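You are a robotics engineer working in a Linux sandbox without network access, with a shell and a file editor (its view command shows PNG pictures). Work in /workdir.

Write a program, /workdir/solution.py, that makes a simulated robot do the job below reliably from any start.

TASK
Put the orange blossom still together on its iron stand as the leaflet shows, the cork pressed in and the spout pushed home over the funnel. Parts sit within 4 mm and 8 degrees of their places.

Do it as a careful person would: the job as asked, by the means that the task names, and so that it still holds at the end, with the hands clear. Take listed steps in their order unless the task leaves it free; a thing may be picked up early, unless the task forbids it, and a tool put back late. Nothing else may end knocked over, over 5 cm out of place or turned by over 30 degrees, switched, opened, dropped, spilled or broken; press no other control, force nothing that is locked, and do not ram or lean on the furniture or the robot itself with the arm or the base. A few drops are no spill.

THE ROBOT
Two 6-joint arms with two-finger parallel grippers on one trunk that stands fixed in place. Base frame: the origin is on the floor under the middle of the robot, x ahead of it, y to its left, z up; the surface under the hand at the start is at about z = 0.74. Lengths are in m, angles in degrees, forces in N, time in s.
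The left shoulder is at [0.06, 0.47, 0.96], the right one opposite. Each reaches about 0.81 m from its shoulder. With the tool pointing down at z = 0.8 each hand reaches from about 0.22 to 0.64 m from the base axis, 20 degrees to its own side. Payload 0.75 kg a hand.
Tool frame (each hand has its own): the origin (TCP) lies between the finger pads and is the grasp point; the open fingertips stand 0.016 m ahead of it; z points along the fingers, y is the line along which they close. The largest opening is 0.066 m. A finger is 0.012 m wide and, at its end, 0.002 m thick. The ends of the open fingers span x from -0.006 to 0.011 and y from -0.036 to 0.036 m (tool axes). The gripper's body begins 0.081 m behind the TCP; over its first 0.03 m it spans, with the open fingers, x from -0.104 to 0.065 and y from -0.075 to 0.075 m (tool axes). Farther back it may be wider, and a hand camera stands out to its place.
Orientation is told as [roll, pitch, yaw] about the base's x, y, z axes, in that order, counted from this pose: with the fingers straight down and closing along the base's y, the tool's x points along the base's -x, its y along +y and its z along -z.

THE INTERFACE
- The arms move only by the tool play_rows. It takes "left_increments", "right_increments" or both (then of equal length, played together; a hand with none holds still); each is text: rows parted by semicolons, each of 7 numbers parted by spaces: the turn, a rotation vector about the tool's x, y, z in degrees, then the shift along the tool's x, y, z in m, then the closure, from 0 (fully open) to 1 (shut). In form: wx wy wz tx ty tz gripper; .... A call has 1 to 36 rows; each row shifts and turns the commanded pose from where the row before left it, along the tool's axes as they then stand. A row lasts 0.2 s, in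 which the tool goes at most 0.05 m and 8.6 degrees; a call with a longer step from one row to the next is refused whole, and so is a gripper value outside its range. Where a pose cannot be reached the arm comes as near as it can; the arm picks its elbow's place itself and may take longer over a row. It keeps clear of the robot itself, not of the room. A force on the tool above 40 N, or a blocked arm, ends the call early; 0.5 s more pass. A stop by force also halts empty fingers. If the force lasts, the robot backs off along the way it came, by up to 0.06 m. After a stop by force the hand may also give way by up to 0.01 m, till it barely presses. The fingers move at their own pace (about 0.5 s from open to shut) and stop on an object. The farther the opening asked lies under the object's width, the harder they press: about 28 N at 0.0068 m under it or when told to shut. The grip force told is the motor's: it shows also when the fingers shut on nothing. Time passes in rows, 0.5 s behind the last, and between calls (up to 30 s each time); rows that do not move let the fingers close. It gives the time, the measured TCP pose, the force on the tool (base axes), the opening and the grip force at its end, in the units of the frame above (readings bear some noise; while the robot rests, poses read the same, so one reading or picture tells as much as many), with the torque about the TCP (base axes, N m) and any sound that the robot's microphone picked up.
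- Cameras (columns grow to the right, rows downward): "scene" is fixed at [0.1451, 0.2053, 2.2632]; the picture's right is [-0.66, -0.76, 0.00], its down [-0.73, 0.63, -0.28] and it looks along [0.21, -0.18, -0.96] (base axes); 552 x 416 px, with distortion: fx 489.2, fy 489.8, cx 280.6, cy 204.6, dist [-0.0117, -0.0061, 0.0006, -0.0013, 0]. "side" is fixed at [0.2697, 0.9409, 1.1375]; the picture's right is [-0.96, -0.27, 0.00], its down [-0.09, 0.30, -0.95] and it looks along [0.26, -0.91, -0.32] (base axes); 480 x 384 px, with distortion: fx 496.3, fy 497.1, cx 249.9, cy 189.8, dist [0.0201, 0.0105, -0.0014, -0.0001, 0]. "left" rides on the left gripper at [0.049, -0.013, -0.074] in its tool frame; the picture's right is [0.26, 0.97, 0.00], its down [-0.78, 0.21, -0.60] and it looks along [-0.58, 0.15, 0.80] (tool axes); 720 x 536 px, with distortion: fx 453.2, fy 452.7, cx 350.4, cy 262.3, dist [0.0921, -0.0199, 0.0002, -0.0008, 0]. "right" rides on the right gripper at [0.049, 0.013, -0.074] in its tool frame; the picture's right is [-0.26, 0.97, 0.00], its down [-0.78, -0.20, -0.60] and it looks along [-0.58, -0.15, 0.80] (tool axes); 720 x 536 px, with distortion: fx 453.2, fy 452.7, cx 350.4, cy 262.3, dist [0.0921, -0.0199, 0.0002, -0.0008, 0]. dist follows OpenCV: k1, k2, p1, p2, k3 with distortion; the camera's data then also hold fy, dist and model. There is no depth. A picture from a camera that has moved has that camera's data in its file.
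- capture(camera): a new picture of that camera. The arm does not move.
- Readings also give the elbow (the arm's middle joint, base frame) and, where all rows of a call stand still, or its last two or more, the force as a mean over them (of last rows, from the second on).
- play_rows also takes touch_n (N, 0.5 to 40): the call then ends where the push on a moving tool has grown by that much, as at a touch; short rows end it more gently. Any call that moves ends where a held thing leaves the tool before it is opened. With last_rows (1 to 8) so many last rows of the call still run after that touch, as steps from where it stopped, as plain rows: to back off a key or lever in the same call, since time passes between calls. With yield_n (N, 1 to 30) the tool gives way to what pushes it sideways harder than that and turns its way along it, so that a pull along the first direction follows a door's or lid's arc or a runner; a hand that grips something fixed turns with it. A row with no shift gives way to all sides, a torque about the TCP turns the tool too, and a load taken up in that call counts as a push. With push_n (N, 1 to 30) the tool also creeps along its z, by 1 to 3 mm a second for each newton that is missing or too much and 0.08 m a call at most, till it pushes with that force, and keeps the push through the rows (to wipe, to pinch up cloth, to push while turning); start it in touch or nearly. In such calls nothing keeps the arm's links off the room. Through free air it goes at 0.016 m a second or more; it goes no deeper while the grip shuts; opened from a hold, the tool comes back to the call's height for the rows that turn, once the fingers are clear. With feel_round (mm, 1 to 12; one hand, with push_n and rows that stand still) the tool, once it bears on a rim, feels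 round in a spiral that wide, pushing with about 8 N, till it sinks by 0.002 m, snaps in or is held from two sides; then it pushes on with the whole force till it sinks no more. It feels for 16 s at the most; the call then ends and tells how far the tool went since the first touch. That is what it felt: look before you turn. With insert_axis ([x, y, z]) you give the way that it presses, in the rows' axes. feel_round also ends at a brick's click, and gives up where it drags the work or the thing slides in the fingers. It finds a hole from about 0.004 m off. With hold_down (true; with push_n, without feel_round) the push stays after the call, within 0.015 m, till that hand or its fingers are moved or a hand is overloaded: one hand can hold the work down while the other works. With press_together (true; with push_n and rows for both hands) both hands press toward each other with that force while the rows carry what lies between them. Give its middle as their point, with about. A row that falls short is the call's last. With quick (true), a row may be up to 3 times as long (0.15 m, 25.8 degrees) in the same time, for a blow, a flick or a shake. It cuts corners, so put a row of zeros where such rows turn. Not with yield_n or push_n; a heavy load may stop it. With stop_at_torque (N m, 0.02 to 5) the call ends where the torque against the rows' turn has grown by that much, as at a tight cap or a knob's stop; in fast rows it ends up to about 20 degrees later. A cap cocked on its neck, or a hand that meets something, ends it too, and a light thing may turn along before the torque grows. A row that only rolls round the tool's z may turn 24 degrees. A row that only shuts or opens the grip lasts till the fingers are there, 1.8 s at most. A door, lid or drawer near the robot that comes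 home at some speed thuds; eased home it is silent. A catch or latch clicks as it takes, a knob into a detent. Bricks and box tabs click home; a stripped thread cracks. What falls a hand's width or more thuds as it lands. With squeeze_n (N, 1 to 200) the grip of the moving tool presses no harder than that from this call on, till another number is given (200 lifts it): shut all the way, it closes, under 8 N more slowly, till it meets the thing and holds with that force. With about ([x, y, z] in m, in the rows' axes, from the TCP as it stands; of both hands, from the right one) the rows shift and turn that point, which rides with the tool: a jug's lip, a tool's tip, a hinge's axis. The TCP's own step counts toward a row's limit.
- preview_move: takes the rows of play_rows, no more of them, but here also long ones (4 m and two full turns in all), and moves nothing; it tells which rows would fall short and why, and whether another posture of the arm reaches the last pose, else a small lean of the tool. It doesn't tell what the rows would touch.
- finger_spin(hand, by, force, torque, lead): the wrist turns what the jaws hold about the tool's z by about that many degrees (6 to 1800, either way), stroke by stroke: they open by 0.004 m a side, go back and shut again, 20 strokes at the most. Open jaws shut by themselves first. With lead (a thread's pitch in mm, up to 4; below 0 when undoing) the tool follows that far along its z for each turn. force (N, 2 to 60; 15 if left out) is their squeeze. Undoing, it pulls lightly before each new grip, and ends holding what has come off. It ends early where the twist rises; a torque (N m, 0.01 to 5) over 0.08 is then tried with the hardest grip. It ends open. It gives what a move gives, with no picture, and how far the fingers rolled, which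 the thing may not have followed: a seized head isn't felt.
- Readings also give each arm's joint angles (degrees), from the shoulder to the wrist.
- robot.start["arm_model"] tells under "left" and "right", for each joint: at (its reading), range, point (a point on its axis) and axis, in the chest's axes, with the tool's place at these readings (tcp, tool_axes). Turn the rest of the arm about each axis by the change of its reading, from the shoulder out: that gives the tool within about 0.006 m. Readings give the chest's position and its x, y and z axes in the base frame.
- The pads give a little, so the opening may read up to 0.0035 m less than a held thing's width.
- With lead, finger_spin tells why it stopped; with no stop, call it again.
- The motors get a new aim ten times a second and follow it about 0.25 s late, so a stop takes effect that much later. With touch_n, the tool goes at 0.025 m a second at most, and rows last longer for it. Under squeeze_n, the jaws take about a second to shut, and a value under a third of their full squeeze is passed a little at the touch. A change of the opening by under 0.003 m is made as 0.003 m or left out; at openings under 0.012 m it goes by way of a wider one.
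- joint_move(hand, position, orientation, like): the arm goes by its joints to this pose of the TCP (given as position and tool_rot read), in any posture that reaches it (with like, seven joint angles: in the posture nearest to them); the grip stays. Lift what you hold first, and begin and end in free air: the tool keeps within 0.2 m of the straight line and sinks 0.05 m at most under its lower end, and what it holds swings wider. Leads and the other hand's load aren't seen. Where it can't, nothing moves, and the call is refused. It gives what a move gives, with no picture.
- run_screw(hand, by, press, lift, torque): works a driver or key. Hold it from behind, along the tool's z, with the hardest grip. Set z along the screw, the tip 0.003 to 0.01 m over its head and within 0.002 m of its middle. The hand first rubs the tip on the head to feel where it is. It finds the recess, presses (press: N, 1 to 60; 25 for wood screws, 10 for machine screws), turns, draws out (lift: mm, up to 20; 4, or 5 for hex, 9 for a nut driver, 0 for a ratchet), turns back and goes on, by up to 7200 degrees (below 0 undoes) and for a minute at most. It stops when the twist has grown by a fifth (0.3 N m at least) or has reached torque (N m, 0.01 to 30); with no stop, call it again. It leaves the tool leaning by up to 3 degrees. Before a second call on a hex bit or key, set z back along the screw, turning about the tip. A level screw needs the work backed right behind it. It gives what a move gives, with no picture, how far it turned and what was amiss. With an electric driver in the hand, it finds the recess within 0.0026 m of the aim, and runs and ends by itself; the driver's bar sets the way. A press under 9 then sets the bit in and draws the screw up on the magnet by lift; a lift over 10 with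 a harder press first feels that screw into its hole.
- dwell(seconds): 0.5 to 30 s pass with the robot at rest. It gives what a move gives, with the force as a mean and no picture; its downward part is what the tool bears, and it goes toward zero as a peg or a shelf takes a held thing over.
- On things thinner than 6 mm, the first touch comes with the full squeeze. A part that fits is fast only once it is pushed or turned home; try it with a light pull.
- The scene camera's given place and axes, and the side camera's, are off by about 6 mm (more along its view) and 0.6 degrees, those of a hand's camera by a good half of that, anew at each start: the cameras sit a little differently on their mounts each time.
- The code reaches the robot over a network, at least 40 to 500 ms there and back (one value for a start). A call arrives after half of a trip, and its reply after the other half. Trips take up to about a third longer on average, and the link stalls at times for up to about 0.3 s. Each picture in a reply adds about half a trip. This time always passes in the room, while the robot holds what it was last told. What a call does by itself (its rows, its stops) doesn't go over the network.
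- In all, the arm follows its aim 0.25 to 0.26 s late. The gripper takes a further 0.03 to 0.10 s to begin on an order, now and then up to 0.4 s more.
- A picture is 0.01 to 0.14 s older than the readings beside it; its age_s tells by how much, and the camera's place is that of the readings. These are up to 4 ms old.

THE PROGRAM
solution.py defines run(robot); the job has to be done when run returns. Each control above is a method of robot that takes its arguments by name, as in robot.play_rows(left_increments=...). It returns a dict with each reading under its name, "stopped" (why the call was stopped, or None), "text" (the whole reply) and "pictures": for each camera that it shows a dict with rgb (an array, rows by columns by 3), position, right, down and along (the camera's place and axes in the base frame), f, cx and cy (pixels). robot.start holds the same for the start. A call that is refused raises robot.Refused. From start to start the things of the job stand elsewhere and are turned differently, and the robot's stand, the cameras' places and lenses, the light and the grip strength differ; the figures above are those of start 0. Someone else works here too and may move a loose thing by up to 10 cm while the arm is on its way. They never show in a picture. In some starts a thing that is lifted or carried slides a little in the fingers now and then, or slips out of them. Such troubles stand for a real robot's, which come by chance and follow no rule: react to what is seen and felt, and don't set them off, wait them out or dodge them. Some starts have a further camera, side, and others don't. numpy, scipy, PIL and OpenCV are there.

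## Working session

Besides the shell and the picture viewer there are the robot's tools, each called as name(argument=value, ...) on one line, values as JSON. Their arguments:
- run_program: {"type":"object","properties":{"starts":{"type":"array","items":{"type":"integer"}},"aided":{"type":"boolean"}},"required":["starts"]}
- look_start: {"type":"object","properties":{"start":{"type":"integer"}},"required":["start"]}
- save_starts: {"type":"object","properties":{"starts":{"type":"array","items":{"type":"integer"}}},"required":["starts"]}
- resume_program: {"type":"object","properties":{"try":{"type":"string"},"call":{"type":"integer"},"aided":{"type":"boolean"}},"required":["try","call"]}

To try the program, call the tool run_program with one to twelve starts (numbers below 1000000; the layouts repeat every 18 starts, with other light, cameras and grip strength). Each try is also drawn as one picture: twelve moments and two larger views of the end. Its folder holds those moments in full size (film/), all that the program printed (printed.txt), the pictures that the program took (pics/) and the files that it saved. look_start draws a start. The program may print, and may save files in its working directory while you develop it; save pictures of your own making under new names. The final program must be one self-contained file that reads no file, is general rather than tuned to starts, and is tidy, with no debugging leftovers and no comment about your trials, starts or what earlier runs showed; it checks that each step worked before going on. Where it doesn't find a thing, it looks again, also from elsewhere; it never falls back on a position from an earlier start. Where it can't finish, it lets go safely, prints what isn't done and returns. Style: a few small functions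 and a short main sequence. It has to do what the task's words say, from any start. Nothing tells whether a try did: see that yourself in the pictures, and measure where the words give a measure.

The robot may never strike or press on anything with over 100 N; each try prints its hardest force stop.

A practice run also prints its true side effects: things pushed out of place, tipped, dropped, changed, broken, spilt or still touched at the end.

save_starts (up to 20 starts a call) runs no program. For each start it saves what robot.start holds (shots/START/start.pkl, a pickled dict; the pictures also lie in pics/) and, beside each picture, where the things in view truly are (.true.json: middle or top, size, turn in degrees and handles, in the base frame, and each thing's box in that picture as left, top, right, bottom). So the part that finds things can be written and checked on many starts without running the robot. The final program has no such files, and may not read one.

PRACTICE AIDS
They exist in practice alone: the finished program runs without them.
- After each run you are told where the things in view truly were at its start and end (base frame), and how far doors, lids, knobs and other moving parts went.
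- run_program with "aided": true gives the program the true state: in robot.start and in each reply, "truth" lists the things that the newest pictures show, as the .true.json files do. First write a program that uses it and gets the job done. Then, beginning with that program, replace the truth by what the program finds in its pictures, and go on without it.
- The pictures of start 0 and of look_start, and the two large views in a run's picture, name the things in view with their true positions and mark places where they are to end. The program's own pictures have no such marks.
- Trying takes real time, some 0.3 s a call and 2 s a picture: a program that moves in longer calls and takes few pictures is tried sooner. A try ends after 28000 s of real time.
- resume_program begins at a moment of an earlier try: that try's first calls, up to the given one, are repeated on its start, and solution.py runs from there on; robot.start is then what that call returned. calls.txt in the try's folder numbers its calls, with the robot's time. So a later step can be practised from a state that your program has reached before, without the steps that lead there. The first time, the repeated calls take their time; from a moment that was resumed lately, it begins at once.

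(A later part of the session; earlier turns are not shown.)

```bash
cd /workdir; ls; wc -l src/*.py dev/*.py; cat build.py; cat runs/019_start13/log.txt | cut -c1-260
```

```text
__pycache__
build.py
d
dev
dump.py
mont.py
old
pics
runs
shots
solution.py
src
start0
truth.py
v
   116 src/a_head.py
   153 src/b_shape.py
    69 src/c0_kin.py
    95 src/c1_parts.py
   131 src/d_things.py
   194 src/e_view.py
   129 src/f_arm.py
   184 src/g_bench.py
   146 src/h_find.py
   146 src/i_plan.py
   103 src/j_hands.py
    74 src/k0_press.py
   145 src/k_seat.py
   178 src/l_stand.py
    39 src/m_main.py
     3 dev/base.py
    27 dev/base0.py
    57 dev/calib.py
    24 dev/draw.py
    99 dev/e1.py
     2 dev/ed.py
    22 dev/fake.py
   102 dev/hook.py
    26 dev/kin0.py
   100 dev/lib0.py
     8 dev/mo.py
    63 dev/models0.py
    11 dev/pads.py
    12 dev/plot.py
    30 dev/replay.py
    11 dev/t1.py
    31 dev/t10.py
    23 dev/t11.py
    12 dev/t12.py
    15 dev/t13.py
    27 dev/t2.py
    12 dev/t20.py
    24 dev/t21.py
    26 dev/t22.py
     7 dev/t23.py
    12 dev/t24.py
    11 dev/t25.py
    19 dev/t26.py
    19 dev/t27.py
    18 dev/t28.py
    27 dev/t29.py
    15 dev/t3.py
    17 dev/t30.py
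     5 dev/t31.py
    13 dev/t32.py
    31 dev/t33.py
    11 dev/t34.py
    13 dev/t35.py
    10 dev/t36.py
    20 dev/t37.py
     9 dev/t4.py
     7 dev/t40.py
    27 dev/t41.py
    18 dev/t42.py
    11 dev/t43.py
    19 dev/t5.py
    16 dev/t6.py
    28 dev/t7.py
    47 dev/t8.py
    13 dev/t9.py
     8 dev/tr.py
    29 dev/vis.py
    27 dev/x1.py
    10 dev/x2.py
    16 dev/x3.py
    14 dev/x4.py
    11 dev/x5.py
    11 dev/x6.py
    15 dev/x7.py
    19 dev/xlib.py
  3272 total
import sys,glob,base64,zlib,os
src=''.join(open(f).read() for f in sorted(glob.glob('/workdir/src/*.py'))); snaps={}
for extra in sys.argv[1:]:
    if extra.endswith('.pkl'):
        call=int(extra[-8:-4]); t=[float(l.split()[1]) for l in open(os.path.dirname(extra)+'/calls.txt') if l.split()[0]==str(call)][0]
        snaps[t]=base64.b64encode(zlib.compress(open(extra,'rb').read())).decode()
    else: src+='\n\n'+open('/workdir/dev/'+extra+'.py').read()
if snaps: src+='\nSNAP=%r\n'%snaps
open('/workdir/solution.py','w').write(src)
666    0 ===== brace
668 1341   go r 54 at [ 467 -130  932] miss [ 3.4 -4.5  4.5] 0.9d sag [ 0.2 -0.2  0.   0.1 -0.2 -0.3] F [-4.2 -1.4  2. ] gap 66.0
669 1341 look r coole 0.70 lid 0.72 pan 0.59 cork 0.76 | err [ 1.4  3.8 -0. ] tilt 0.3/0.0 yaw 78.9/78.0 rel [-0.4 -0.3  0.3] off [ 1.2  0.3  0.5] pad [-1.3  0.5 -1.7 -0.8 -0.1 -0.9]
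670 1343   go r 4 at [472 -98 927] miss [ 1.1  0.3 -1. ] 0.4d sag [ 0.2 -0.2  0.  -0.3  0.2 -0.1] F [-4.8 -2.   1.8] gap 66.0
671 1343 look r coole 0.66 lid 0.77 pan 0.49 cork 0.81 | err [ 1.4  3.9  0. ] tilt 0.3/0.0 yaw 78.8/78.0 rel [-0.3 -0.1  0.4] off [ 1.2  0.6  0.7] pad [-1.3  0.5 -1.7 -0.8 -0.1 -0.9]
672 1345   go r 3 at [472 -81 928] miss [-1.3  0.5 -0.1] 0.1d sag [ 0.  -0.1 -0.1 -0.3  0.2 -0. ] F [-3.9 -3.3  1.7] gap 66.0
673 1345 look r pan 0.49 coole 0.69 lid 0.76 cork 0.56 | err [ 1.3  3.8  0. ] tilt 0.3/0.0 yaw 78.8/78.0 rel [-0.2 -0.1  0.7] off [ 1.4  0.6  0.9] pad [-1.3  0.5 -1.7 -0.8 -0.1 -0.9]
674 1347   go r 3 at [474 -77 928] miss [-0.  -0.   0.9] 0.1d sag [ 0.1  0.  -0.1 -0.1  0.3 -0.1] F [-4.9 -3.7  1.4] gap 66.0
675 1348   go r 2 at [475 -73 927] miss [ 0.4  0.4 -0.2] 0.1d sag [ 0.1  0.  -0.  -0.1  0.3 -0.1] F [-3.9 -2.2  3.2] gap 66.0
675 1348 ===== press
676 1349   go l 2 at [ 497   95  927] miss [ 2.   3.1 -0.3] 0.6d sag [ 1.  -0.4  0.5 -0.6 -0.5  0. ] F [-2.1  9.5  4.7] gap 15.8
676 1349   go r 2 at [477 -72 927] miss [ 1.  -1.7 -0.3] 0.2d sag [ 0.3 -0.   0.   0.2  0.  -0.2] F [-7.8 -8.9  3.1] gap 66.0
677 1350   go l 3 at [ 498   95  927] miss [ 3.1  3.9 -0.5] 0.5d sag [ 1.5 -0.4  0.4 -0.6 -0.4 -0.1] F [-1.  11.3  5.6] gap 15.8
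677 1350   go r 3 at [477 -72 927] miss [ 1.7 -1.8  0.1] 0.3d sag [ 0.7 -0.   0.1  0.6 -0.1 -0.8] F [ -9.7 -13.1   2.1] gap 66.0
678 1352   go l 3 at [ 499   95  927] miss [ 3.5  4.3 -0.6] 0.8d sag [ 2.  -0.4  0.4 -0.8 -0.4 -0.3] F [-0.7 11.1  3.7] gap 15.8
678 1352   go r 3 at [478 -71 928] miss [ 2.  -1.6  0.3] 0.1d sag [ 0.9 -0.   0.1  0.8 -0.1 -1. ] F [ -4.5 -10.8   0.9] gap 66.0
679 1353   go l 3 at [ 499   95  927] miss [ 3.5  4.2 -0.5] 0.8d sag [ 2.4 -0.4  0.4 -1.1 -0.4 -0.3] F [ 5.3  9.5  3.7] gap 15.8
679 1353   go r 3 at [477 -71 927] miss [ 1.8 -1.5 -0.2] 0.3d sag [ 1.1 -0.   0.1  0.7 -0.1 -0.9] F [ -2.3 -11.5   1.1] gap 66.0
680 1354   go l 3 at [ 498   95  927] miss [ 3.   4.3 -0.4] 0.7d sag [ 2.9 -0.4  0.4 -1.4 -0.6 -0.3] F [ 10.2   6.1   0.4] gap 15.8
680 1354   go r 3 at [477 -72 927] miss [ 0.9 -1.7 -0.3] 0.5d sag [ 1.2  0.  -0.   0.4 -0.1 -0.7] F [ 0.  -9.5 -0.3] gap 66.0
681 1355   go l 3 at [ 498   96  927] miss [ 2.4  4.3 -0.4] 0.6d sag [ 3.3 -0.4  0.4 -1.6 -0.6 -0.2] F [  7.5  11.4   0.2] gap 15.8
681 1355   go r 3 at [477 -71 927] miss [ 1.2 -1.5 -0.1] 0.4d sag [ 1.4  0.  -0.1  0.6  0.2 -0.8] F [ -8.8 -17.7  -0.9] gap 66.0
682 1357   go l 3 at [ 497   96  927] miss [ 2.3  4.5 -0.4] 0.7d sag [ 3.6 -0.4  0.2 -2.  -0.6 -0. ] F [ 5.  18.6 -0.5] gap 15.8
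682 1357   go r 3 at [477 -71 927] miss [ 1.5 -1.3 -0.3] 0.4d sag [ 1.6 -0.1 -0.1  0.4  0.1 -0.8] F [-10.6 -21.2   4.9] gap 66.0
683 1358   go l 3 at [ 498   96  927] miss [ 2.4  4.6 -0.5] 0.8d sag [ 4.  -0.4  0.  -2.3 -0.6 -0.2] F [  4.3  20.9   4.1] gap 15.8
683 1358   go r 3 at [477 -71 927] miss [ 1.6 -1.3 -0.5] 0.3d sag [ 1.8 -0.1 -0.1  0.3 -0.2 -0.8] F [ -8.2 -21.9   1.3] gap 66.0
684 1359   go l 3 at [ 498   95  927] miss [ 2.7  4.  -0.6] 0.7d sag [ 4.4 -0.4  0.  -2.6 -0.8 -0.2] F [  2.1  25.1   6.3] gap 15.8
684 1359   go r 3 at [477 -71 927] miss [ 1.8 -1.4 -0.4] 0.5d sag [ 2.  -0.  -0.1  0.4  0.  -0.9] F [ -2.6 -18.5  -1.9] gap 66.0
685 1360   go l 3 at [ 498   94  927] miss [ 2.6  3.5 -0.5] 0.6d sag [ 4.8 -0.4  0.  -2.8 -1.  -0.2] F [  0.4  25.1   3. ] gap 15.8
685 1360   go r 3 at [477 -71 927] miss [ 1.7 -1.5 -0.1] 0.4d sag [ 2.2 -0.  -0.1  0.6  0.4 -1.1] F [ -2.  -18.2  -2.9] gap 66.0
686 1362   go l 3 at [ 498   94  927] miss [ 2.9  3.2 -0.7] 0.4d sag [ 5.2 -0.4  0.  -2.8 -0.9 -0.2] F [  5.8  22.9   3.1] gap 15.8
686 1362   go r 3 at [477 -71 927] miss [ 1.5 -2.  -0.4] 0.6d sag [ 2.4 -0.1 -0.1  0.2  0.1 -0.9] F [ -7.3 -23.    3.5] gap 66.0
687 1363   go l 3 at [ 498   93  927] miss [ 3.1  3.3 -0.6] 0.4d sag [ 5.7 -0.4 -0.  -2.8 -0.9 -0.2] F [  3.6  26.3   0.1] gap 15.8
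687 1363   go r 3 at [478 -71 927] miss [ 1.8 -1.9 -0.4] 0.4d sag [ 2.7 -0.1 -0.1 -0.  -0.1 -0.8] F [ -8.  -25.3   0.3] gap 66.0
688 1365   go l 3 at [ 498   94  927] miss [ 3.3  3.7 -0.6] 0.5d sag [ 6.2 -0.4 -0.  -2.8 -0.8 -0.2] F [  5.4  25.9   0.5] gap 15.8
688 1365   go r 3 at [478 -70 927] miss [ 2.1 -1.2 -0.2] 0.5d sag [ 2.9 -0.1 -0.1 -0.1  0.1 -0.8] F [ -4.8 -25.7  -2.6] gap 66.0
689 1366   go l 3 at [ 498   94  927] miss [ 3.4  4.2 -0.3] 0.5d sag [ 6.8 -0.4 -0.1 -2.7 -0.8 -0.2] F [ 4.7 25.5 -0.7] gap 15.8
689 1366   go r 3 at [478 -69 928] miss [ 2.  -1.3  0.2] 0.4d sag [ 3.  -0.1 -0.1 -0.   0.5 -1. ] F [ -7.6 -25.   -3. ] gap 66.0
690 1367   go l 3 at [ 498   94  927] miss [ 3.4  4.3 -0.3] 0.6d sag [ 7.3 -0.4 -0.1 -2.7 -0.8 -0. ] F [ 7.7 26.3 -0.4] gap 15.8
690 1367   go r 3 at [478 -69 927] miss [ 2.  -1.3 -0.1] 0.2d sag [ 3.3 -0.1 -0.1  0.1  0.6 -1.1] F [ -4.8 -23.5   0.3] gap 66.0
691 1369 STOP stopped in row 3 (left hand): the arm was blocked; the commanded pose is now the measured one
691 1369 Traceback (most recent call last):
  File "solution.py", line 2043, in run
    ok=push_spout(b,L); log('snapped',ok); tell(b,R)
  File "solution.py", line 1538, in push_spout
    snapped = press(bench, way, arm, helper)
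  File "solution.py", line 1997, in g
    r=f(*a,**k)
  File "solution.py", line 1484, in press
    bench.move({arm: shifted(start, way * (gone[arm] - drift + (0.003 if arm is pusher else -0.003)))
    ~~~~~~~~~~^^^^^^^^^^^^^^^^^^^^^^^^^^^^^^^^^^^^^^^^^^^^^^^^^^^^^^^^^^^^^^^^^^^^^^^^^^^^^^^^^^^^^^^
                for arm, start in starts.items()}, 0.002)
                ^^^^^^^^^^^^^^^^^^^^^^^^^^^^^^^^^^^^^^^^^
  File "solution.py", line 952, in move
    self.follow({arm: arm.line(tool, count) for arm, tool in tools.items()})
    ~~~~~~~~~~~^^^^^^^^^^^^^^^^^^^^^^^^^^^^^^^^^^^^^^^^^^^^^^^^^^^^^^^^^^^^^
  File "solution.py", line 1997, in g
    r=f(*a,**k)
  File "solution.py", line 944, in follow
    self.play(paths)
    ~~~~~~~~~^^^^^^^
  File "solution.py", line 1997, in g
    r=f(*a,**k)
  File "solution.py", line 939, in play
    raise Trouble(f"the arm stopped ({cut_short})")
<run_path>.Trouble: the arm stopped (stopped in row 3 (left hand): the arm was blocked; the commanded pose is now the measured one)

691 1369 ===== end
```

```bash
cd /workdir; cat src/a_head.py src/b_shape.py src/c0_kin.py src/c1_parts.py
```

```text
"""Puts the orange blossom still together on its iron stand, in the leaflet's order."""
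import itertools
from collections import namedtuple

import cv2
import numpy as np
from scipy.spatial import ConvexHull, cKDTree
from scipy.spatial.distance import cdist
from scipy.spatial.transform import Rotation

TABLE = 0.74
UP = np.array([0.0, 0.0, 1.0])


class Trouble(Exception):
    """A step did not go as it should."""


# ---------------------------------------------------------------- poses (4 x 4 matrices; m, degrees)

def unit(v):
    v = np.asarray(v, float)
    return v / (np.linalg.norm(v, axis=-1, keepdims=True) + 1e-12)


def norm(v):
    return float(np.linalg.norm(v))


def wrap(degrees):
    return (degrees + 180) % 360 - 180


def pose(p=(0, 0, 0), R=np.eye(3)):
    """A pose, or an array of them."""
    T = np.zeros(np.broadcast_shapes(np.shape(p)[:-1], R.shape[:-2]) + (4, 4))
    T[..., :3, :3], T[..., :3, 3], T[..., 3, 3] = R, p, 1
    return T


def turn(axis, degrees):
    """The pose that turns about the x, y or z axis (0, 1, 2)."""
    c, s = np.cos(np.radians(degrees)), np.sin(np.radians(degrees))
    i, j = (axis + 1) % 3, (axis + 2) % 3
    T = pose(np.zeros(np.shape(degrees) + (3,)))
    T[..., i, i], T[..., i, j], T[..., j, i], T[..., j, j] = c, -s, s, c
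    return T


def inv(T):
    return np.linalg.inv(T)


def apply(T, points):
    points = np.asarray(points, float)
    return points @ np.swapaxes(T[..., :3, :3], -1, -2) + (T[..., None, :3, 3] if T.ndim > 2 else T[:3, 3])


def shifted(T, by):
    return pose(T[..., :3, 3] + by, T[..., :3, :3])


def nudged(T, step):
    """T shifted by step[:3] and turned about its own origin by the rotation vector step[3:]."""
    return pose(T[:3, 3] + step[:3], cv2.Rodrigues(np.asarray(step[3:], float))[0] @ T[:3, :3])


def change(A, B):
    """The step that nudges pose A into pose B."""
    return np.r_[B[:3, 3] - A[:3, 3], Rotation.from_matrix(B[:3, :3] @ A[:3, :3].T).as_rotvec()]


def heading(v):
    return float(np.degrees(np.arctan2(v[1], v[0])))


def level(degrees):
    return turn(2, degrees)[:3, 0]


def angle(a, b):
    return float(np.degrees(np.arccos(np.clip(unit(a) @ unit(b), -1, 1))))


def between(A, B, shares):
    """Poses on the straight way from A to B."""
    steps = np.outer(shares, change(A, B))
    return pose(A[:3, 3] + steps[:, :3], Rotation.from_rotvec(steps[:, 3:]).as_matrix() @ A[:3, :3])


def pointing(azimuth, tilt, spin=0):
    """A tool that leans from straight down towards the azimuth, its camera on the lower side unless spun."""
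    return turn(2, azimuth) @ turn(1, 180 - np.asarray(tilt, float)) @ turn(2, spin)


def grid(*values):
    """All combinations of the values, as one array for each."""
    return [g.ravel() for g in np.meshgrid(*values, indexing="ij")]


def distinct(*columns):
    """The numbers of the rows that don't repeat an earlier one."""
    return np.sort(np.unique(np.c_[*columns], axis=0, return_index=True)[1])


def mm(x, y, z):
    return pose(np.stack(np.broadcast_arrays(x, y, z), -1) / 1000)


def frame(z, x=(1, 0, 0), p=(0, 0, 0)):
    """A pose with the given z axis, its x axis as near to x as can be."""
    z = unit(z)
    y = np.cross(z, x)
    y = unit(y if norm(y) > 1e-6 else np.cross(z, (0, 1, 0)))
    return pose(p, np.c_[np.cross(y, z), y, z])


# ---------------------------------------------------------------- shapes

BACKGROUND, COPPER, BRASS, CORK, WOOD, IRON, TIN, GLASS, HAND, UNKNOWN = range(10)
# How each material differs from the table in redness, warmth and darkness: just across its outline, and all over.
LOOKS = np.array([[0, 0, 0], [.28, .46, 0], [.14, .44, 0], [.15, .31, 0], [.21, .28, .15],
                  [.04, .08, .6], [.05, .1, 0], [-.03, -.05, .03], [.03, .06, .65], [0, 0, 0]])
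FILLS = np.array([[0, 0, .03], [.34, .66, .45], [.2, .57, .3], [.16, .35, .1], [.23, .34, .4],
                  [.12, .29, .8], [.06, .12, .08], [-.08, -.09, .2]])
Lathe = namedtuple("Lathe", "profile stuff at")
Prism = namedtuple("Prism", "bottom top stuff")


def lathe(profile, stuff, at=(0, 0, 0), axis=(0, 0, 1)):
    """A turned piece; its profile (radius, height in mm) runs outward, up and back in."""
    return Lathe(np.array(profile, float) / 1000, stuff, frame(axis, p=np.array(at) / 1000))


def band(radius, height, thick):
    ring = [(radius - 1, height - thick / 2), (radius + .3, height - thick / 2), (radius + .3, height + thick / 2),
            (radius - 1, height + thick / 2)]
    return lathe(ring, BRASS)


def pipe(points, radius, stuff):
    """A bent tube through the points (mm)."""
    points = np.array(points, float)
    return [lathe([(radius, -.3), (radius, norm(b - a) + .3)], stuff, a, b - a) for a, b in zip(points, points[1:])]


def prism(outline, low, high, stuff):
    """A convex slab over an anticlockwise outline (mm)."""
    bottom, top = (np.c_[outline, np.full(len(outline), z)] / 1000 for z in (low, high))
    return Prism(bottom, top, stuff)


def rounded(corners, radius):
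    """The outline that runs round anticlockwise corners at a distance."""
    corners = np.array(corners, float)
    outward = [heading(b - a) - 90 for a, b in zip(np.roll(corners, 1, 0), corners)]
    return np.array([c + radius * level(t)[:2] for c, a, b in zip(corners, outward, np.roll(outward, -1))
                     for t in np.linspace(a, a + (b - a) % 360, 5)])


def thinned(points, apart):
    return points[np.unique(np.round(points / apart), axis=0, return_index=True)[1]]


def skin(piece):
    """Points all over a turned piece."""
    line = np.vstack([np.linspace(a, b, 2 + int(norm(b - a) / 0.005)) for a, b in zip(piece.profile, piece.profile[1:])])
    phi, i = grid(np.linspace(0, 2 * np.pi, 120), range(len(line)))
    return apply(piece.at, np.c_[line[i, 0] * np.cos(phi), line[i, 0] * np.sin(phi), line[i, 1]])


class Shape:
    """Turned pieces and convex slabs, which can be hit by rays and tell where their edges show."""

    def __init__(self, *pieces):
        self.lathes = [p for p in pieces if isinstance(p, Lathe)]
        self.prisms = [p for p in pieces if isinstance(p, Prism)]
        self.planes = []
        seams = [s for p in self.lathes for s in self._circles(p)] + [s for p in self.prisms for s in self._ridges(p)]
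        self.seams = np.vstack(seams)
        self.skin = thinned(np.vstack([self.seams[:, :3], *map(skin, self.lathes)]), 0.003)
        self.middle = (self.seams[:, :3].min(0) + self.seams[:, :3].max(0)) / 2
        self.radius = np.linalg.norm(self.seams[:, :3] - self.middle, axis=1).max() + 0.001

    @staticmethod
    def _seam(points, tangents, before, after, convex):
        """Rows of: point, tangent, the normals on both sides, convex or not, number along the seam."""
        n = len(points)
        return np.c_[points, *(np.broadcast_to(v, (n, 3)) for v in (tangents, before, after)),
                     np.full(n, convex), np.arange(n)]

    def _circles(self, piece):
        steps = unit(np.diff(piece.profile, axis=0))
        for i, (r, z) in enumerate(piece.profile):
            a, b = steps[max(i - 1, 0)], steps[min(i, len(steps) - 1)]
            if r > 1e-4:
                phi = np.linspace(0, 2 * np.pi, int(2000 * np.pi * r), endpoint=False)
                out = np.c_[np.cos(phi), np.sin(phi), 0 * phi] @ piece.at[:3, :3].T
                axis = piece.at[:3, 2]
                yield self._seam(piece.at[:3, 3] + r * out + z * axis, np.cross(axis, out), a[1] * out - a[0] * axis,
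                                 b[1] * out - b[0] * axis, a[0] * b[1] >= a[1] * b[0])

    def _ridges(self, piece):
        bottom, top = piece.bottom, piece.top
        following = np.roll(np.arange(len(top)), -1)
        sides = unit(np.cross(bottom[following] - bottom, top - bottom))
        up = unit(np.cross(top[1] - top[0], top[2] - top[1]))
        normals = np.vstack([sides, up, -up])
        self.planes.append((normals, (normals * np.vstack([bottom, top[0], bottom[0]])).sum(1)))
        for i, j in enumerate(following):
            for a, b, m, n in ((bottom[i], bottom[j], sides[i], -up), (top[i], top[j], sides[i], up),
                               (bottom[j], top[j], sides[i], sides[j])):
                count = max(1, int(1000 * norm(b - a)))
                yield self._seam(a + np.outer((np.arange(count) + .5) / count, b - a), unit(b - a), m, n, True)

    def edges(self, eye, stride):
        """Outlines and creases as seen from eye, stride mm apart: points, tangents and outward directions."""
        s = self.seams[(self.seams[:, 13] + stride // 2) % stride == 0]
        front = [((eye - s[:, :3]) * s[:, k:k + 3]).sum(1) > 0 for k in (6, 9)]
        crease = (s[:, 6:9] * s[:, 9:12]).sum(1) < 0.6
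        s = s[(front[0] != front[1]) & (s[:, 12] > 0) | front[0] & front[1] & crease]
        found = [np.c_[s[:, :6], unit(s[:, 6:9] + s[:, 9:12])]]
        for piece in self.lathes:
            x, y, z = apply(inv(piece.at), eye)
            for a, b in zip(piece.profile, piece.profile[1:]):
                dr, dz = unit(b - a)
                cosine = (dz * a[0] + dr * (z - a[1])) / (dz * np.hypot(x, y) + 1e-12)
                count = round(1000 * norm(b - a) / stride)
                if dz > 0.02 and abs(cosine) < 1 and count:
                    line = a + np.outer((np.arange(count) + .5) / count, b - a)
                    for phi in np.arctan2(y, x) + np.arccos(cosine) * np.array([1, -1]):
                        plane = np.array([piece.at[:3, :2] @ [np.cos(phi), np.sin(phi)], piece.at[:3, 2]])
                        ways = np.r_[[dr, dz] @ plane, [dz, -dr] @ plane]
                        found.append(np.c_[piece.at[:3, 3] + line @ plane, np.tile(ways, (count, 1))])
        return np.vstack(found)

    def cast(self, eye, rays):
        """How far each unit ray from eye runs till it hits, and the material there."""
        far, stuff = np.full(len(rays), np.inf), np.zeros(len(rays), int)
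        offset = self.middle - eye
        near = np.flatnonzero(offset @ offset - np.maximum(rays @ offset, 0) ** 2 < self.radius ** 2)
        if len(near):
            hits = [(self._hit_lathe(p, eye, rays[near]), p.stuff) for p in self.lathes]
            hits += [(self._hit_prism(*planes, eye, rays[near]), p.stuff) for p, planes in zip(self.prisms, self.planes)]
            depths = np.array([h[0] for h in hits])
            far[near] = depths.min(0)
            stuff[near] = np.array([h[1] for h in hits])[depths.argmin(0)]
        return far, stuff

    @staticmethod
    def _hit_lathe(piece, eye, rays):
        o, d = apply(inv(piece.at), eye), (rays @ piece.at[:3, :3]).T[:, :, None]
        (r0, z0), (r1, z1) = piece.profile[:-1].T, piece.profile[1:].T
        z1 = np.where(abs(z1 - z0) < 1e-6, z0 + 1e-6, z1)
        slope = (r1 - r0) / (z1 - z0)
        r, dr = r0 + slope * (o[2] - z0), slope * d[2]
        a, b, c = d[0] ** 2 + d[1] ** 2 - dr ** 2, o[0] * d[0] + o[1] * d[1] - r * dr, o[0] ** 2 + o[1] ** 2 - r ** 2
        with np.errstate(all="ignore"):
            t = (-b + np.sqrt(b * b - a * c) * np.array([-1, 1])[:, None, None]) / a
            share = (o[2] + t * d[2] - z0) / (z1 - z0)
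            return np.where((t > 0.005) & (share >= 0) & (share <= 1), t, np.inf).min((0, 2))

    @staticmethod
    def _hit_prism(normals, offsets, eye, rays):
        rate = rays @ normals.T + 1e-12
        t = (offsets - normals @ eye) / rate
        enter, leave = np.where(rate < 0, t, 0).max(1), np.where(rate > 0, t, np.inf).min(1)
        return np.where(enter < leave, enter, np.inf)



# ---------------------------------------------------------------- the arms' geometry

# Joint by joint: the axis it turns about and the link that follows it.
LINKS = ((2, (0, 0, 0)), (1, (0.06, 0, 0.3)), (1, (0, 0, 0.3)), (2, (0, 0, 0)), (1, (0, 0, 0)), (2, (0, 0, 0.1998)))
UPPER_ARM, FOREARM, WRIST_TO_TCP = (norm(LINKS[i][1]) for i in (1, 2, 5))
BEND = np.degrees(np.arctan2(0.06, 0.3))
# The joint angles that are used: within the ranges, and away from a straight elbow or wrist.
LOWEST, HIGHEST = np.array([-110, -70, 24, -165, 12, -168]), np.array([110, 67, 150, 165, 122, 168])


def shoulder(side):
    return np.array([0.06, 0.47 * side, 0.96])


def links(side, joints):
    """The poses of the six joints and of the tool. Side is 1 for the left arm and -1 for the right."""
    joints = np.asarray(joints, float)
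    T, poses = pose(shoulder(side)), []
    for i, (axis, link) in enumerate(LINKS):
        T = T @ turn(axis, joints[..., i] * (-side if axis == 2 else 1))
        poses.append(T)
        T = T @ pose(link)
    return np.stack([*poses, T], -3)


def joint_slopes(side, joints):
    """How the tool is nudged by a radian of each joint."""
    poses = links(side, joints)
    axes = np.array([T[:3, axis] * (-side if axis == 2 else 1) for T, (axis, _) in zip(poses, LINKS)])
    return np.c_[np.cross(axes, poses[6, :3, 3] - poses[:6, :3, 3]), axes].T


def joints_for(side, tool):
    """The joint angles for tool poses; out of reach, the elbow comes out straight."""
    x, y, z = np.moveaxis(tool[..., :3, 3] - WRIST_TO_TCP * tool[..., :3, 2] - shoulder(side), -1, 0)
    d = np.sqrt(x * x + y * y + z * z)
    swing = np.degrees(np.arctan2(y, x))
    inner = np.arccos(np.clip((UPPER_ARM ** 2 + d * d - FOREARM ** 2) / (2 * UPPER_ARM * d), -1, 1))
    lift = np.degrees(np.arctan2(np.hypot(x, y), z) - inner) - BEND
    elbow = np.degrees(np.arccos(np.clip((d * d - UPPER_ARM ** 2 - FOREARM ** 2) / (2 * UPPER_ARM * FOREARM), -1, 1))) + BEND
    M = turn(1, -lift - elbow) @ turn(2, -swing) @ tool
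    wrist = np.degrees([np.arctan2(M[..., 1, 2], M[..., 0, 2]), np.arccos(np.clip(M[..., 2, 2], -1, 1)),
                        np.arctan2(M[..., 2, 1], -M[..., 2, 0])])
    return np.stack([-side * swing, lift, elbow, -side * wrist[0], wrist[1], -side * wrist[2]], -1)


def finger(side):
    def end(x0, x1, y0, y1, z):
        return np.array([(x0, side * y0, z), (x1, side * y0, z), (x1, side * y1, z), (x0, side * y1, z)])[::side] / 1000
    return Prism(end(-30.3, 25, 8, 37.8, -65), end(-1.2, 8.9, 0, 1.5, 16.1), HAND)


def hand_balls(side, gap):
    """Balls that fill the hand, the fingers' first: rows of x, y, z in the tool's frame, radius and room wanted."""
    balls = [(*(f.top[i] + share * (f.bottom[i] - f.top[i]) + (0, way * gap / 2, 0)), 0.004 * share, 0.003 + 0.012 * share)
             for way in (1, -1) for f in [finger(way)] for i in range(4) for share in (0, .06, .14, .25, .4, .55, .7, .85, 1)]
    body = [(0, y, -96, 23) for y in range(-58, 59, 29)] + [(56, -13 * side, -83, 14), (36, -13 * side, -100, 12)]
    body += [(-82, 0, -97, 28), (-45, 0, -115, 16), (0, 0, -130, 30), (0, 0, -165, 36), (0, 0, -200, 42)]
    return np.vstack([balls, np.c_[body, np.full(len(body), 20)] / 1000])


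FINGER_BALLS = 72
FOREARM_BALLS = np.array([(0, 0, z, 0.036, 0.03) for z in np.arange(0, 0.27, 0.045)])


def camera_mount(side):
    return frame((-0.5774, 0.1528 * side, 0.802), (0.2563 * side, 0.9666, 0), (0.0487, -0.013 * side, -0.0737))


# ---------------------------------------------------------------- the things on the table (mm)

# Grips are tool poses in a part's frame, on a place of the given width. Rests are the ways in which it
# can lie on the table, the usual one first. Its seat is its pose on its support, reached from the entry.
Kind = namedtuple("Kind", "shape rests grips width support seat entry", defaults=[None] * 5)
PAD = mm(3, 0, 8)
SEATS = (-60, 90)
CUP = (-86.2, 0, 80)


def grips(radius, heights, tilts, back=0):
    """Grips all round a part's axis that close along its radius."""
    around, height, tilt, way, spin = grid(range(0, 360, 10), heights, tilts, (90, -90) if radius else (90,), (0, 180))
    ahead = np.sign(radius * way) * (tilt / 26) ** 3   # a leaning finger overlaps a wall behind its tip
    return turn(2, around) @ mm(radius, ahead, height) @ pointing(way, tilt, spin) @ mm(0, 0, -back) @ inv(PAD)


def sleeve_grips():
    side, roll, tilt, spin = grid((90, -90), (-30, -15, 0, 15, 30), range(-30, 61, 10), (0, 180))
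    return mm(24, 0, 0) @ turn(0, side + roll) @ pointing(180, tilt, spin) @ mm(0, 0, -4) @ inv(PAD)


def knob(low, high, top, stuff):
    return lathe([(7, low), (7, high)], stuff), lathe([(0, high), (10.7, high), (10.7, top - 1.5), (9.2, top), (0, top)], BRASS)


def seat_ring(x, outer, inner):
    profile = [(outer + .5, 4.4), (outer, 4.4), (outer, 16.8), (inner, 16.8), (inner - 2.2, 11.8), (inner - 2.2, 4.4), (inner - 2.7, 4.4)]
    return lathe(profile, IRON, (x, 0, 0))


def block(half, height):
    square = half * np.array([(-1, -1), (1, -1), (1, 1), (-1, 1)])
    return Shape(prism(square, 0, height, WOOD), lathe([(8, height), (8, height + .1), (7.9, height + .1), (7.9, height)], WOOD))


UPRIGHT = pose()
STEEP = (20, 30, 40, 50, 60)
KINDS = {
    "stand": Kind(
        Shape(prism(rounded([(-100.5, -33.9), (100.5, -17.5), (100.5, 17.5), (-100.5, 33.9)], 29.5), 0, 4.4, IRON),
              seat_ring(SEATS[0], 56.1, 53.1), seat_ring(SEATS[1], 33.5, 31)),
        [UPRIGHT], np.vstack([mm(x, 0, 0) @ grips(r, [16.5], STEEP) for x, r in zip(SEATS, (54, 32))]), 5),
    "boiler": Kind(
        Shape(lathe([(0, 0), (47.9, 0), (47.9, 14), (58.4, 25), (68.4, 39.5), (70.5, 54.8), (65.3, 71.5), (56.3, 83.6),
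                     (56.1, 100), (52.9, 100), (52.9, 90)], COPPER)),
        [UPRIGHT], grips(54.5, [95], STEEP), 3.2, "stand", mm(SEATS[0], 0, 4.4), mm(0, 0, 12.4)),
    "pan": Kind(
        Shape(lathe([(48.3, 0), (50, 0), (50, 12), (59, 12), (64.7, 22), (64.7, 64.4), (72.7, 65), (72.7, 73), (72, 73), (70.2, 69),
                     (61, 69), (61, 16), (48.2, 16), (48.2, 0), (48.3, 0)], COPPER), band(64.7, 45.9, 2.5)),
        [UPRIGHT], grips(66.8, [66], STEEP), 11.7, "boiler", mm(0, 0, 88), mm(0, 0, 12)),
    "sieve": Kind(
        Shape(lathe([(0, 0), (55.4, 0), (55.4, 3.4), (0, 3.4)], TIN), *knob(3.4, 16.7, 31, BRASS)),
        [UPRIGHT], grips(0, [26], (0, 10, 20, 25, 30, 35)), 21.4, "pan", mm(0, 0, 16), mm(0, 0, 57)),
    "ring": Kind(
        Shape(lathe([(61, 0), (68, 0), (68, 10), (60.2, 10), (60.2, 0), (61, 0)], CORK)),
        [UPRIGHT], grips(64.1, [14.5], STEEP), 7.8, "pan", mm(0, 0, 69), mm(0, 0, 4)),
    "cooler": Kind(
        Shape(lathe([(0, 0), (57.1, 0), (58.3, 5.6), (58.3, 16.9), (68.9, 16.9), (68.9, 21.5), (66.1, 24.1), (66.1, 105),
                     (62.9, 105), (62.9, 30)], COPPER), band(66.1, 50.1, 2),
              lathe([(8.8, 64), (8.8, 70), (4.7, 70), (4.7, 104), (3.7, 106), (0, 106)], BRASS, (0, 0, 31.9), (1, 0, 0)),
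              *pipe([(-65, 0, 47), (-80.2, 0, 47), (-84.4, 0, 48.8), (-86.2, 0, 53), (-86.2, 0, 61)], 5.9, BRASS),
              lathe([(5.9, -20), (10.4, -15), (10.4, 0), (7.3, 0), (7.3, -15), (0, -15)], BRASS, CUP)),
        [UPRIGHT], grips(64.5, [96], STEEP), 3.2, "pan", mm(0, 0, 62.1), mm(0, 0, 17)),
    "cork": Kind(
        Shape(lathe([(0, 0), (5.8, 0), (7, 3.5), (7, 11.4), (11, 11.4), (11, 27), (0, 27)], CORK)),
        [mm(0, 0, 27) @ turn(0, 180), mm(0, 0, 11) @ turn(1, 90) @ mm(0, 0, -16)],
        grips(0, [15, 19], (30, 45, 60, 75, 90, 105, 120, 128, 135, 143, 150), 3), 22, "cooler", mm(*CUP) @ mm(0, 0, -10.2), mm(0, 0, 10.2)),
    "lid": Kind(
        Shape(lathe([(0, 0), (58.8, 0), (58.8, 7.1), (68, 7.1), (68, 8.8), (46, 17.4), (20, 22), (0, 24)], COPPER),
              *knob(23, 35.6, 50, COPPER)),
        [UPRIGHT], grips(0, [45], (10, *STEEP)), 21.2, "cooler", mm(0, 0, 98), mm(0, 0, 7)),
    "bottle": Kind(
        Shape(lathe([(0, 0), (26.8, 0), (26.8, 59.8), (21.8, 73.7), (11.4, 83.6), (11.4, 104), (7.8, 104), (7.8, 83.6)], GLASS)),
        [UPRIGHT, mm(0, 0, 26.8) @ turn(1, 90) @ mm(0, 0, -50)], grips(0, [96], range(10, 81, 10)), 22.8,
        "stand", mm(SEATS[1], 0, 4.4), mm(0, 0, 12.4)),
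    "funnel": Kind(
        Shape(lathe([(0, 0), (5.6, 0), (7, 4.1), (7, 12.7), (25.5, 35.7), (25.5, 46), (24.2, 46), (24.2, 37), (4.8, 19.7),
                     (4.8, 1)], TIN)),
        [UPRIGHT, mm(0, 0, 18.8) @ turn(1, 62) @ mm(0, 0, -28)], grips(0, [41], range(10, 81, 10)), 51,
        "bottle", mm(0, 0, 90.3), mm(0, 0, 13.7)),
    "spout": Kind(
        Shape(lathe([(0, 30), (6.5, 30), (6.5, 0), (8.5, 0), (8.5, 36.6), (5, 43)], BRASS, axis=(1, 0, 0)),
              *pipe([(43, 0, 0), (65.4, 0, 0), (70.8, 0, -1.1), (75.5, 0, -4.2), (78.6, 0, -8.8), (79.7, 0, -14.3)], 5, COPPER),
              lathe([(5, 14.3), (5, 27), (0, 27)], COPPER, (79.7, 0, 0), (0, 0, -1))),
        [mm(0, 0, 8.2) @ turn(0, side) @ mm(-43, 0, 5) for side in (90, -90)], sleeve_grips(), 17,
        "cooler", mm(70, 0, 31.9), mm(36, 0, 0)),
    "cork block": Kind(block(22, 18), [UPRIGHT]),
    "funnel block": Kind(block(25, 22), [UPRIGHT]),
}
ORDER = ("boiler", "pan", "sieve", "ring", "cooler", "cork", "lid", "bottle", "funnel", "spout")
BLOCKS = ("cork block", "funnel block")
OBLONG = ("stand", "spout", *BLOCKS)
```

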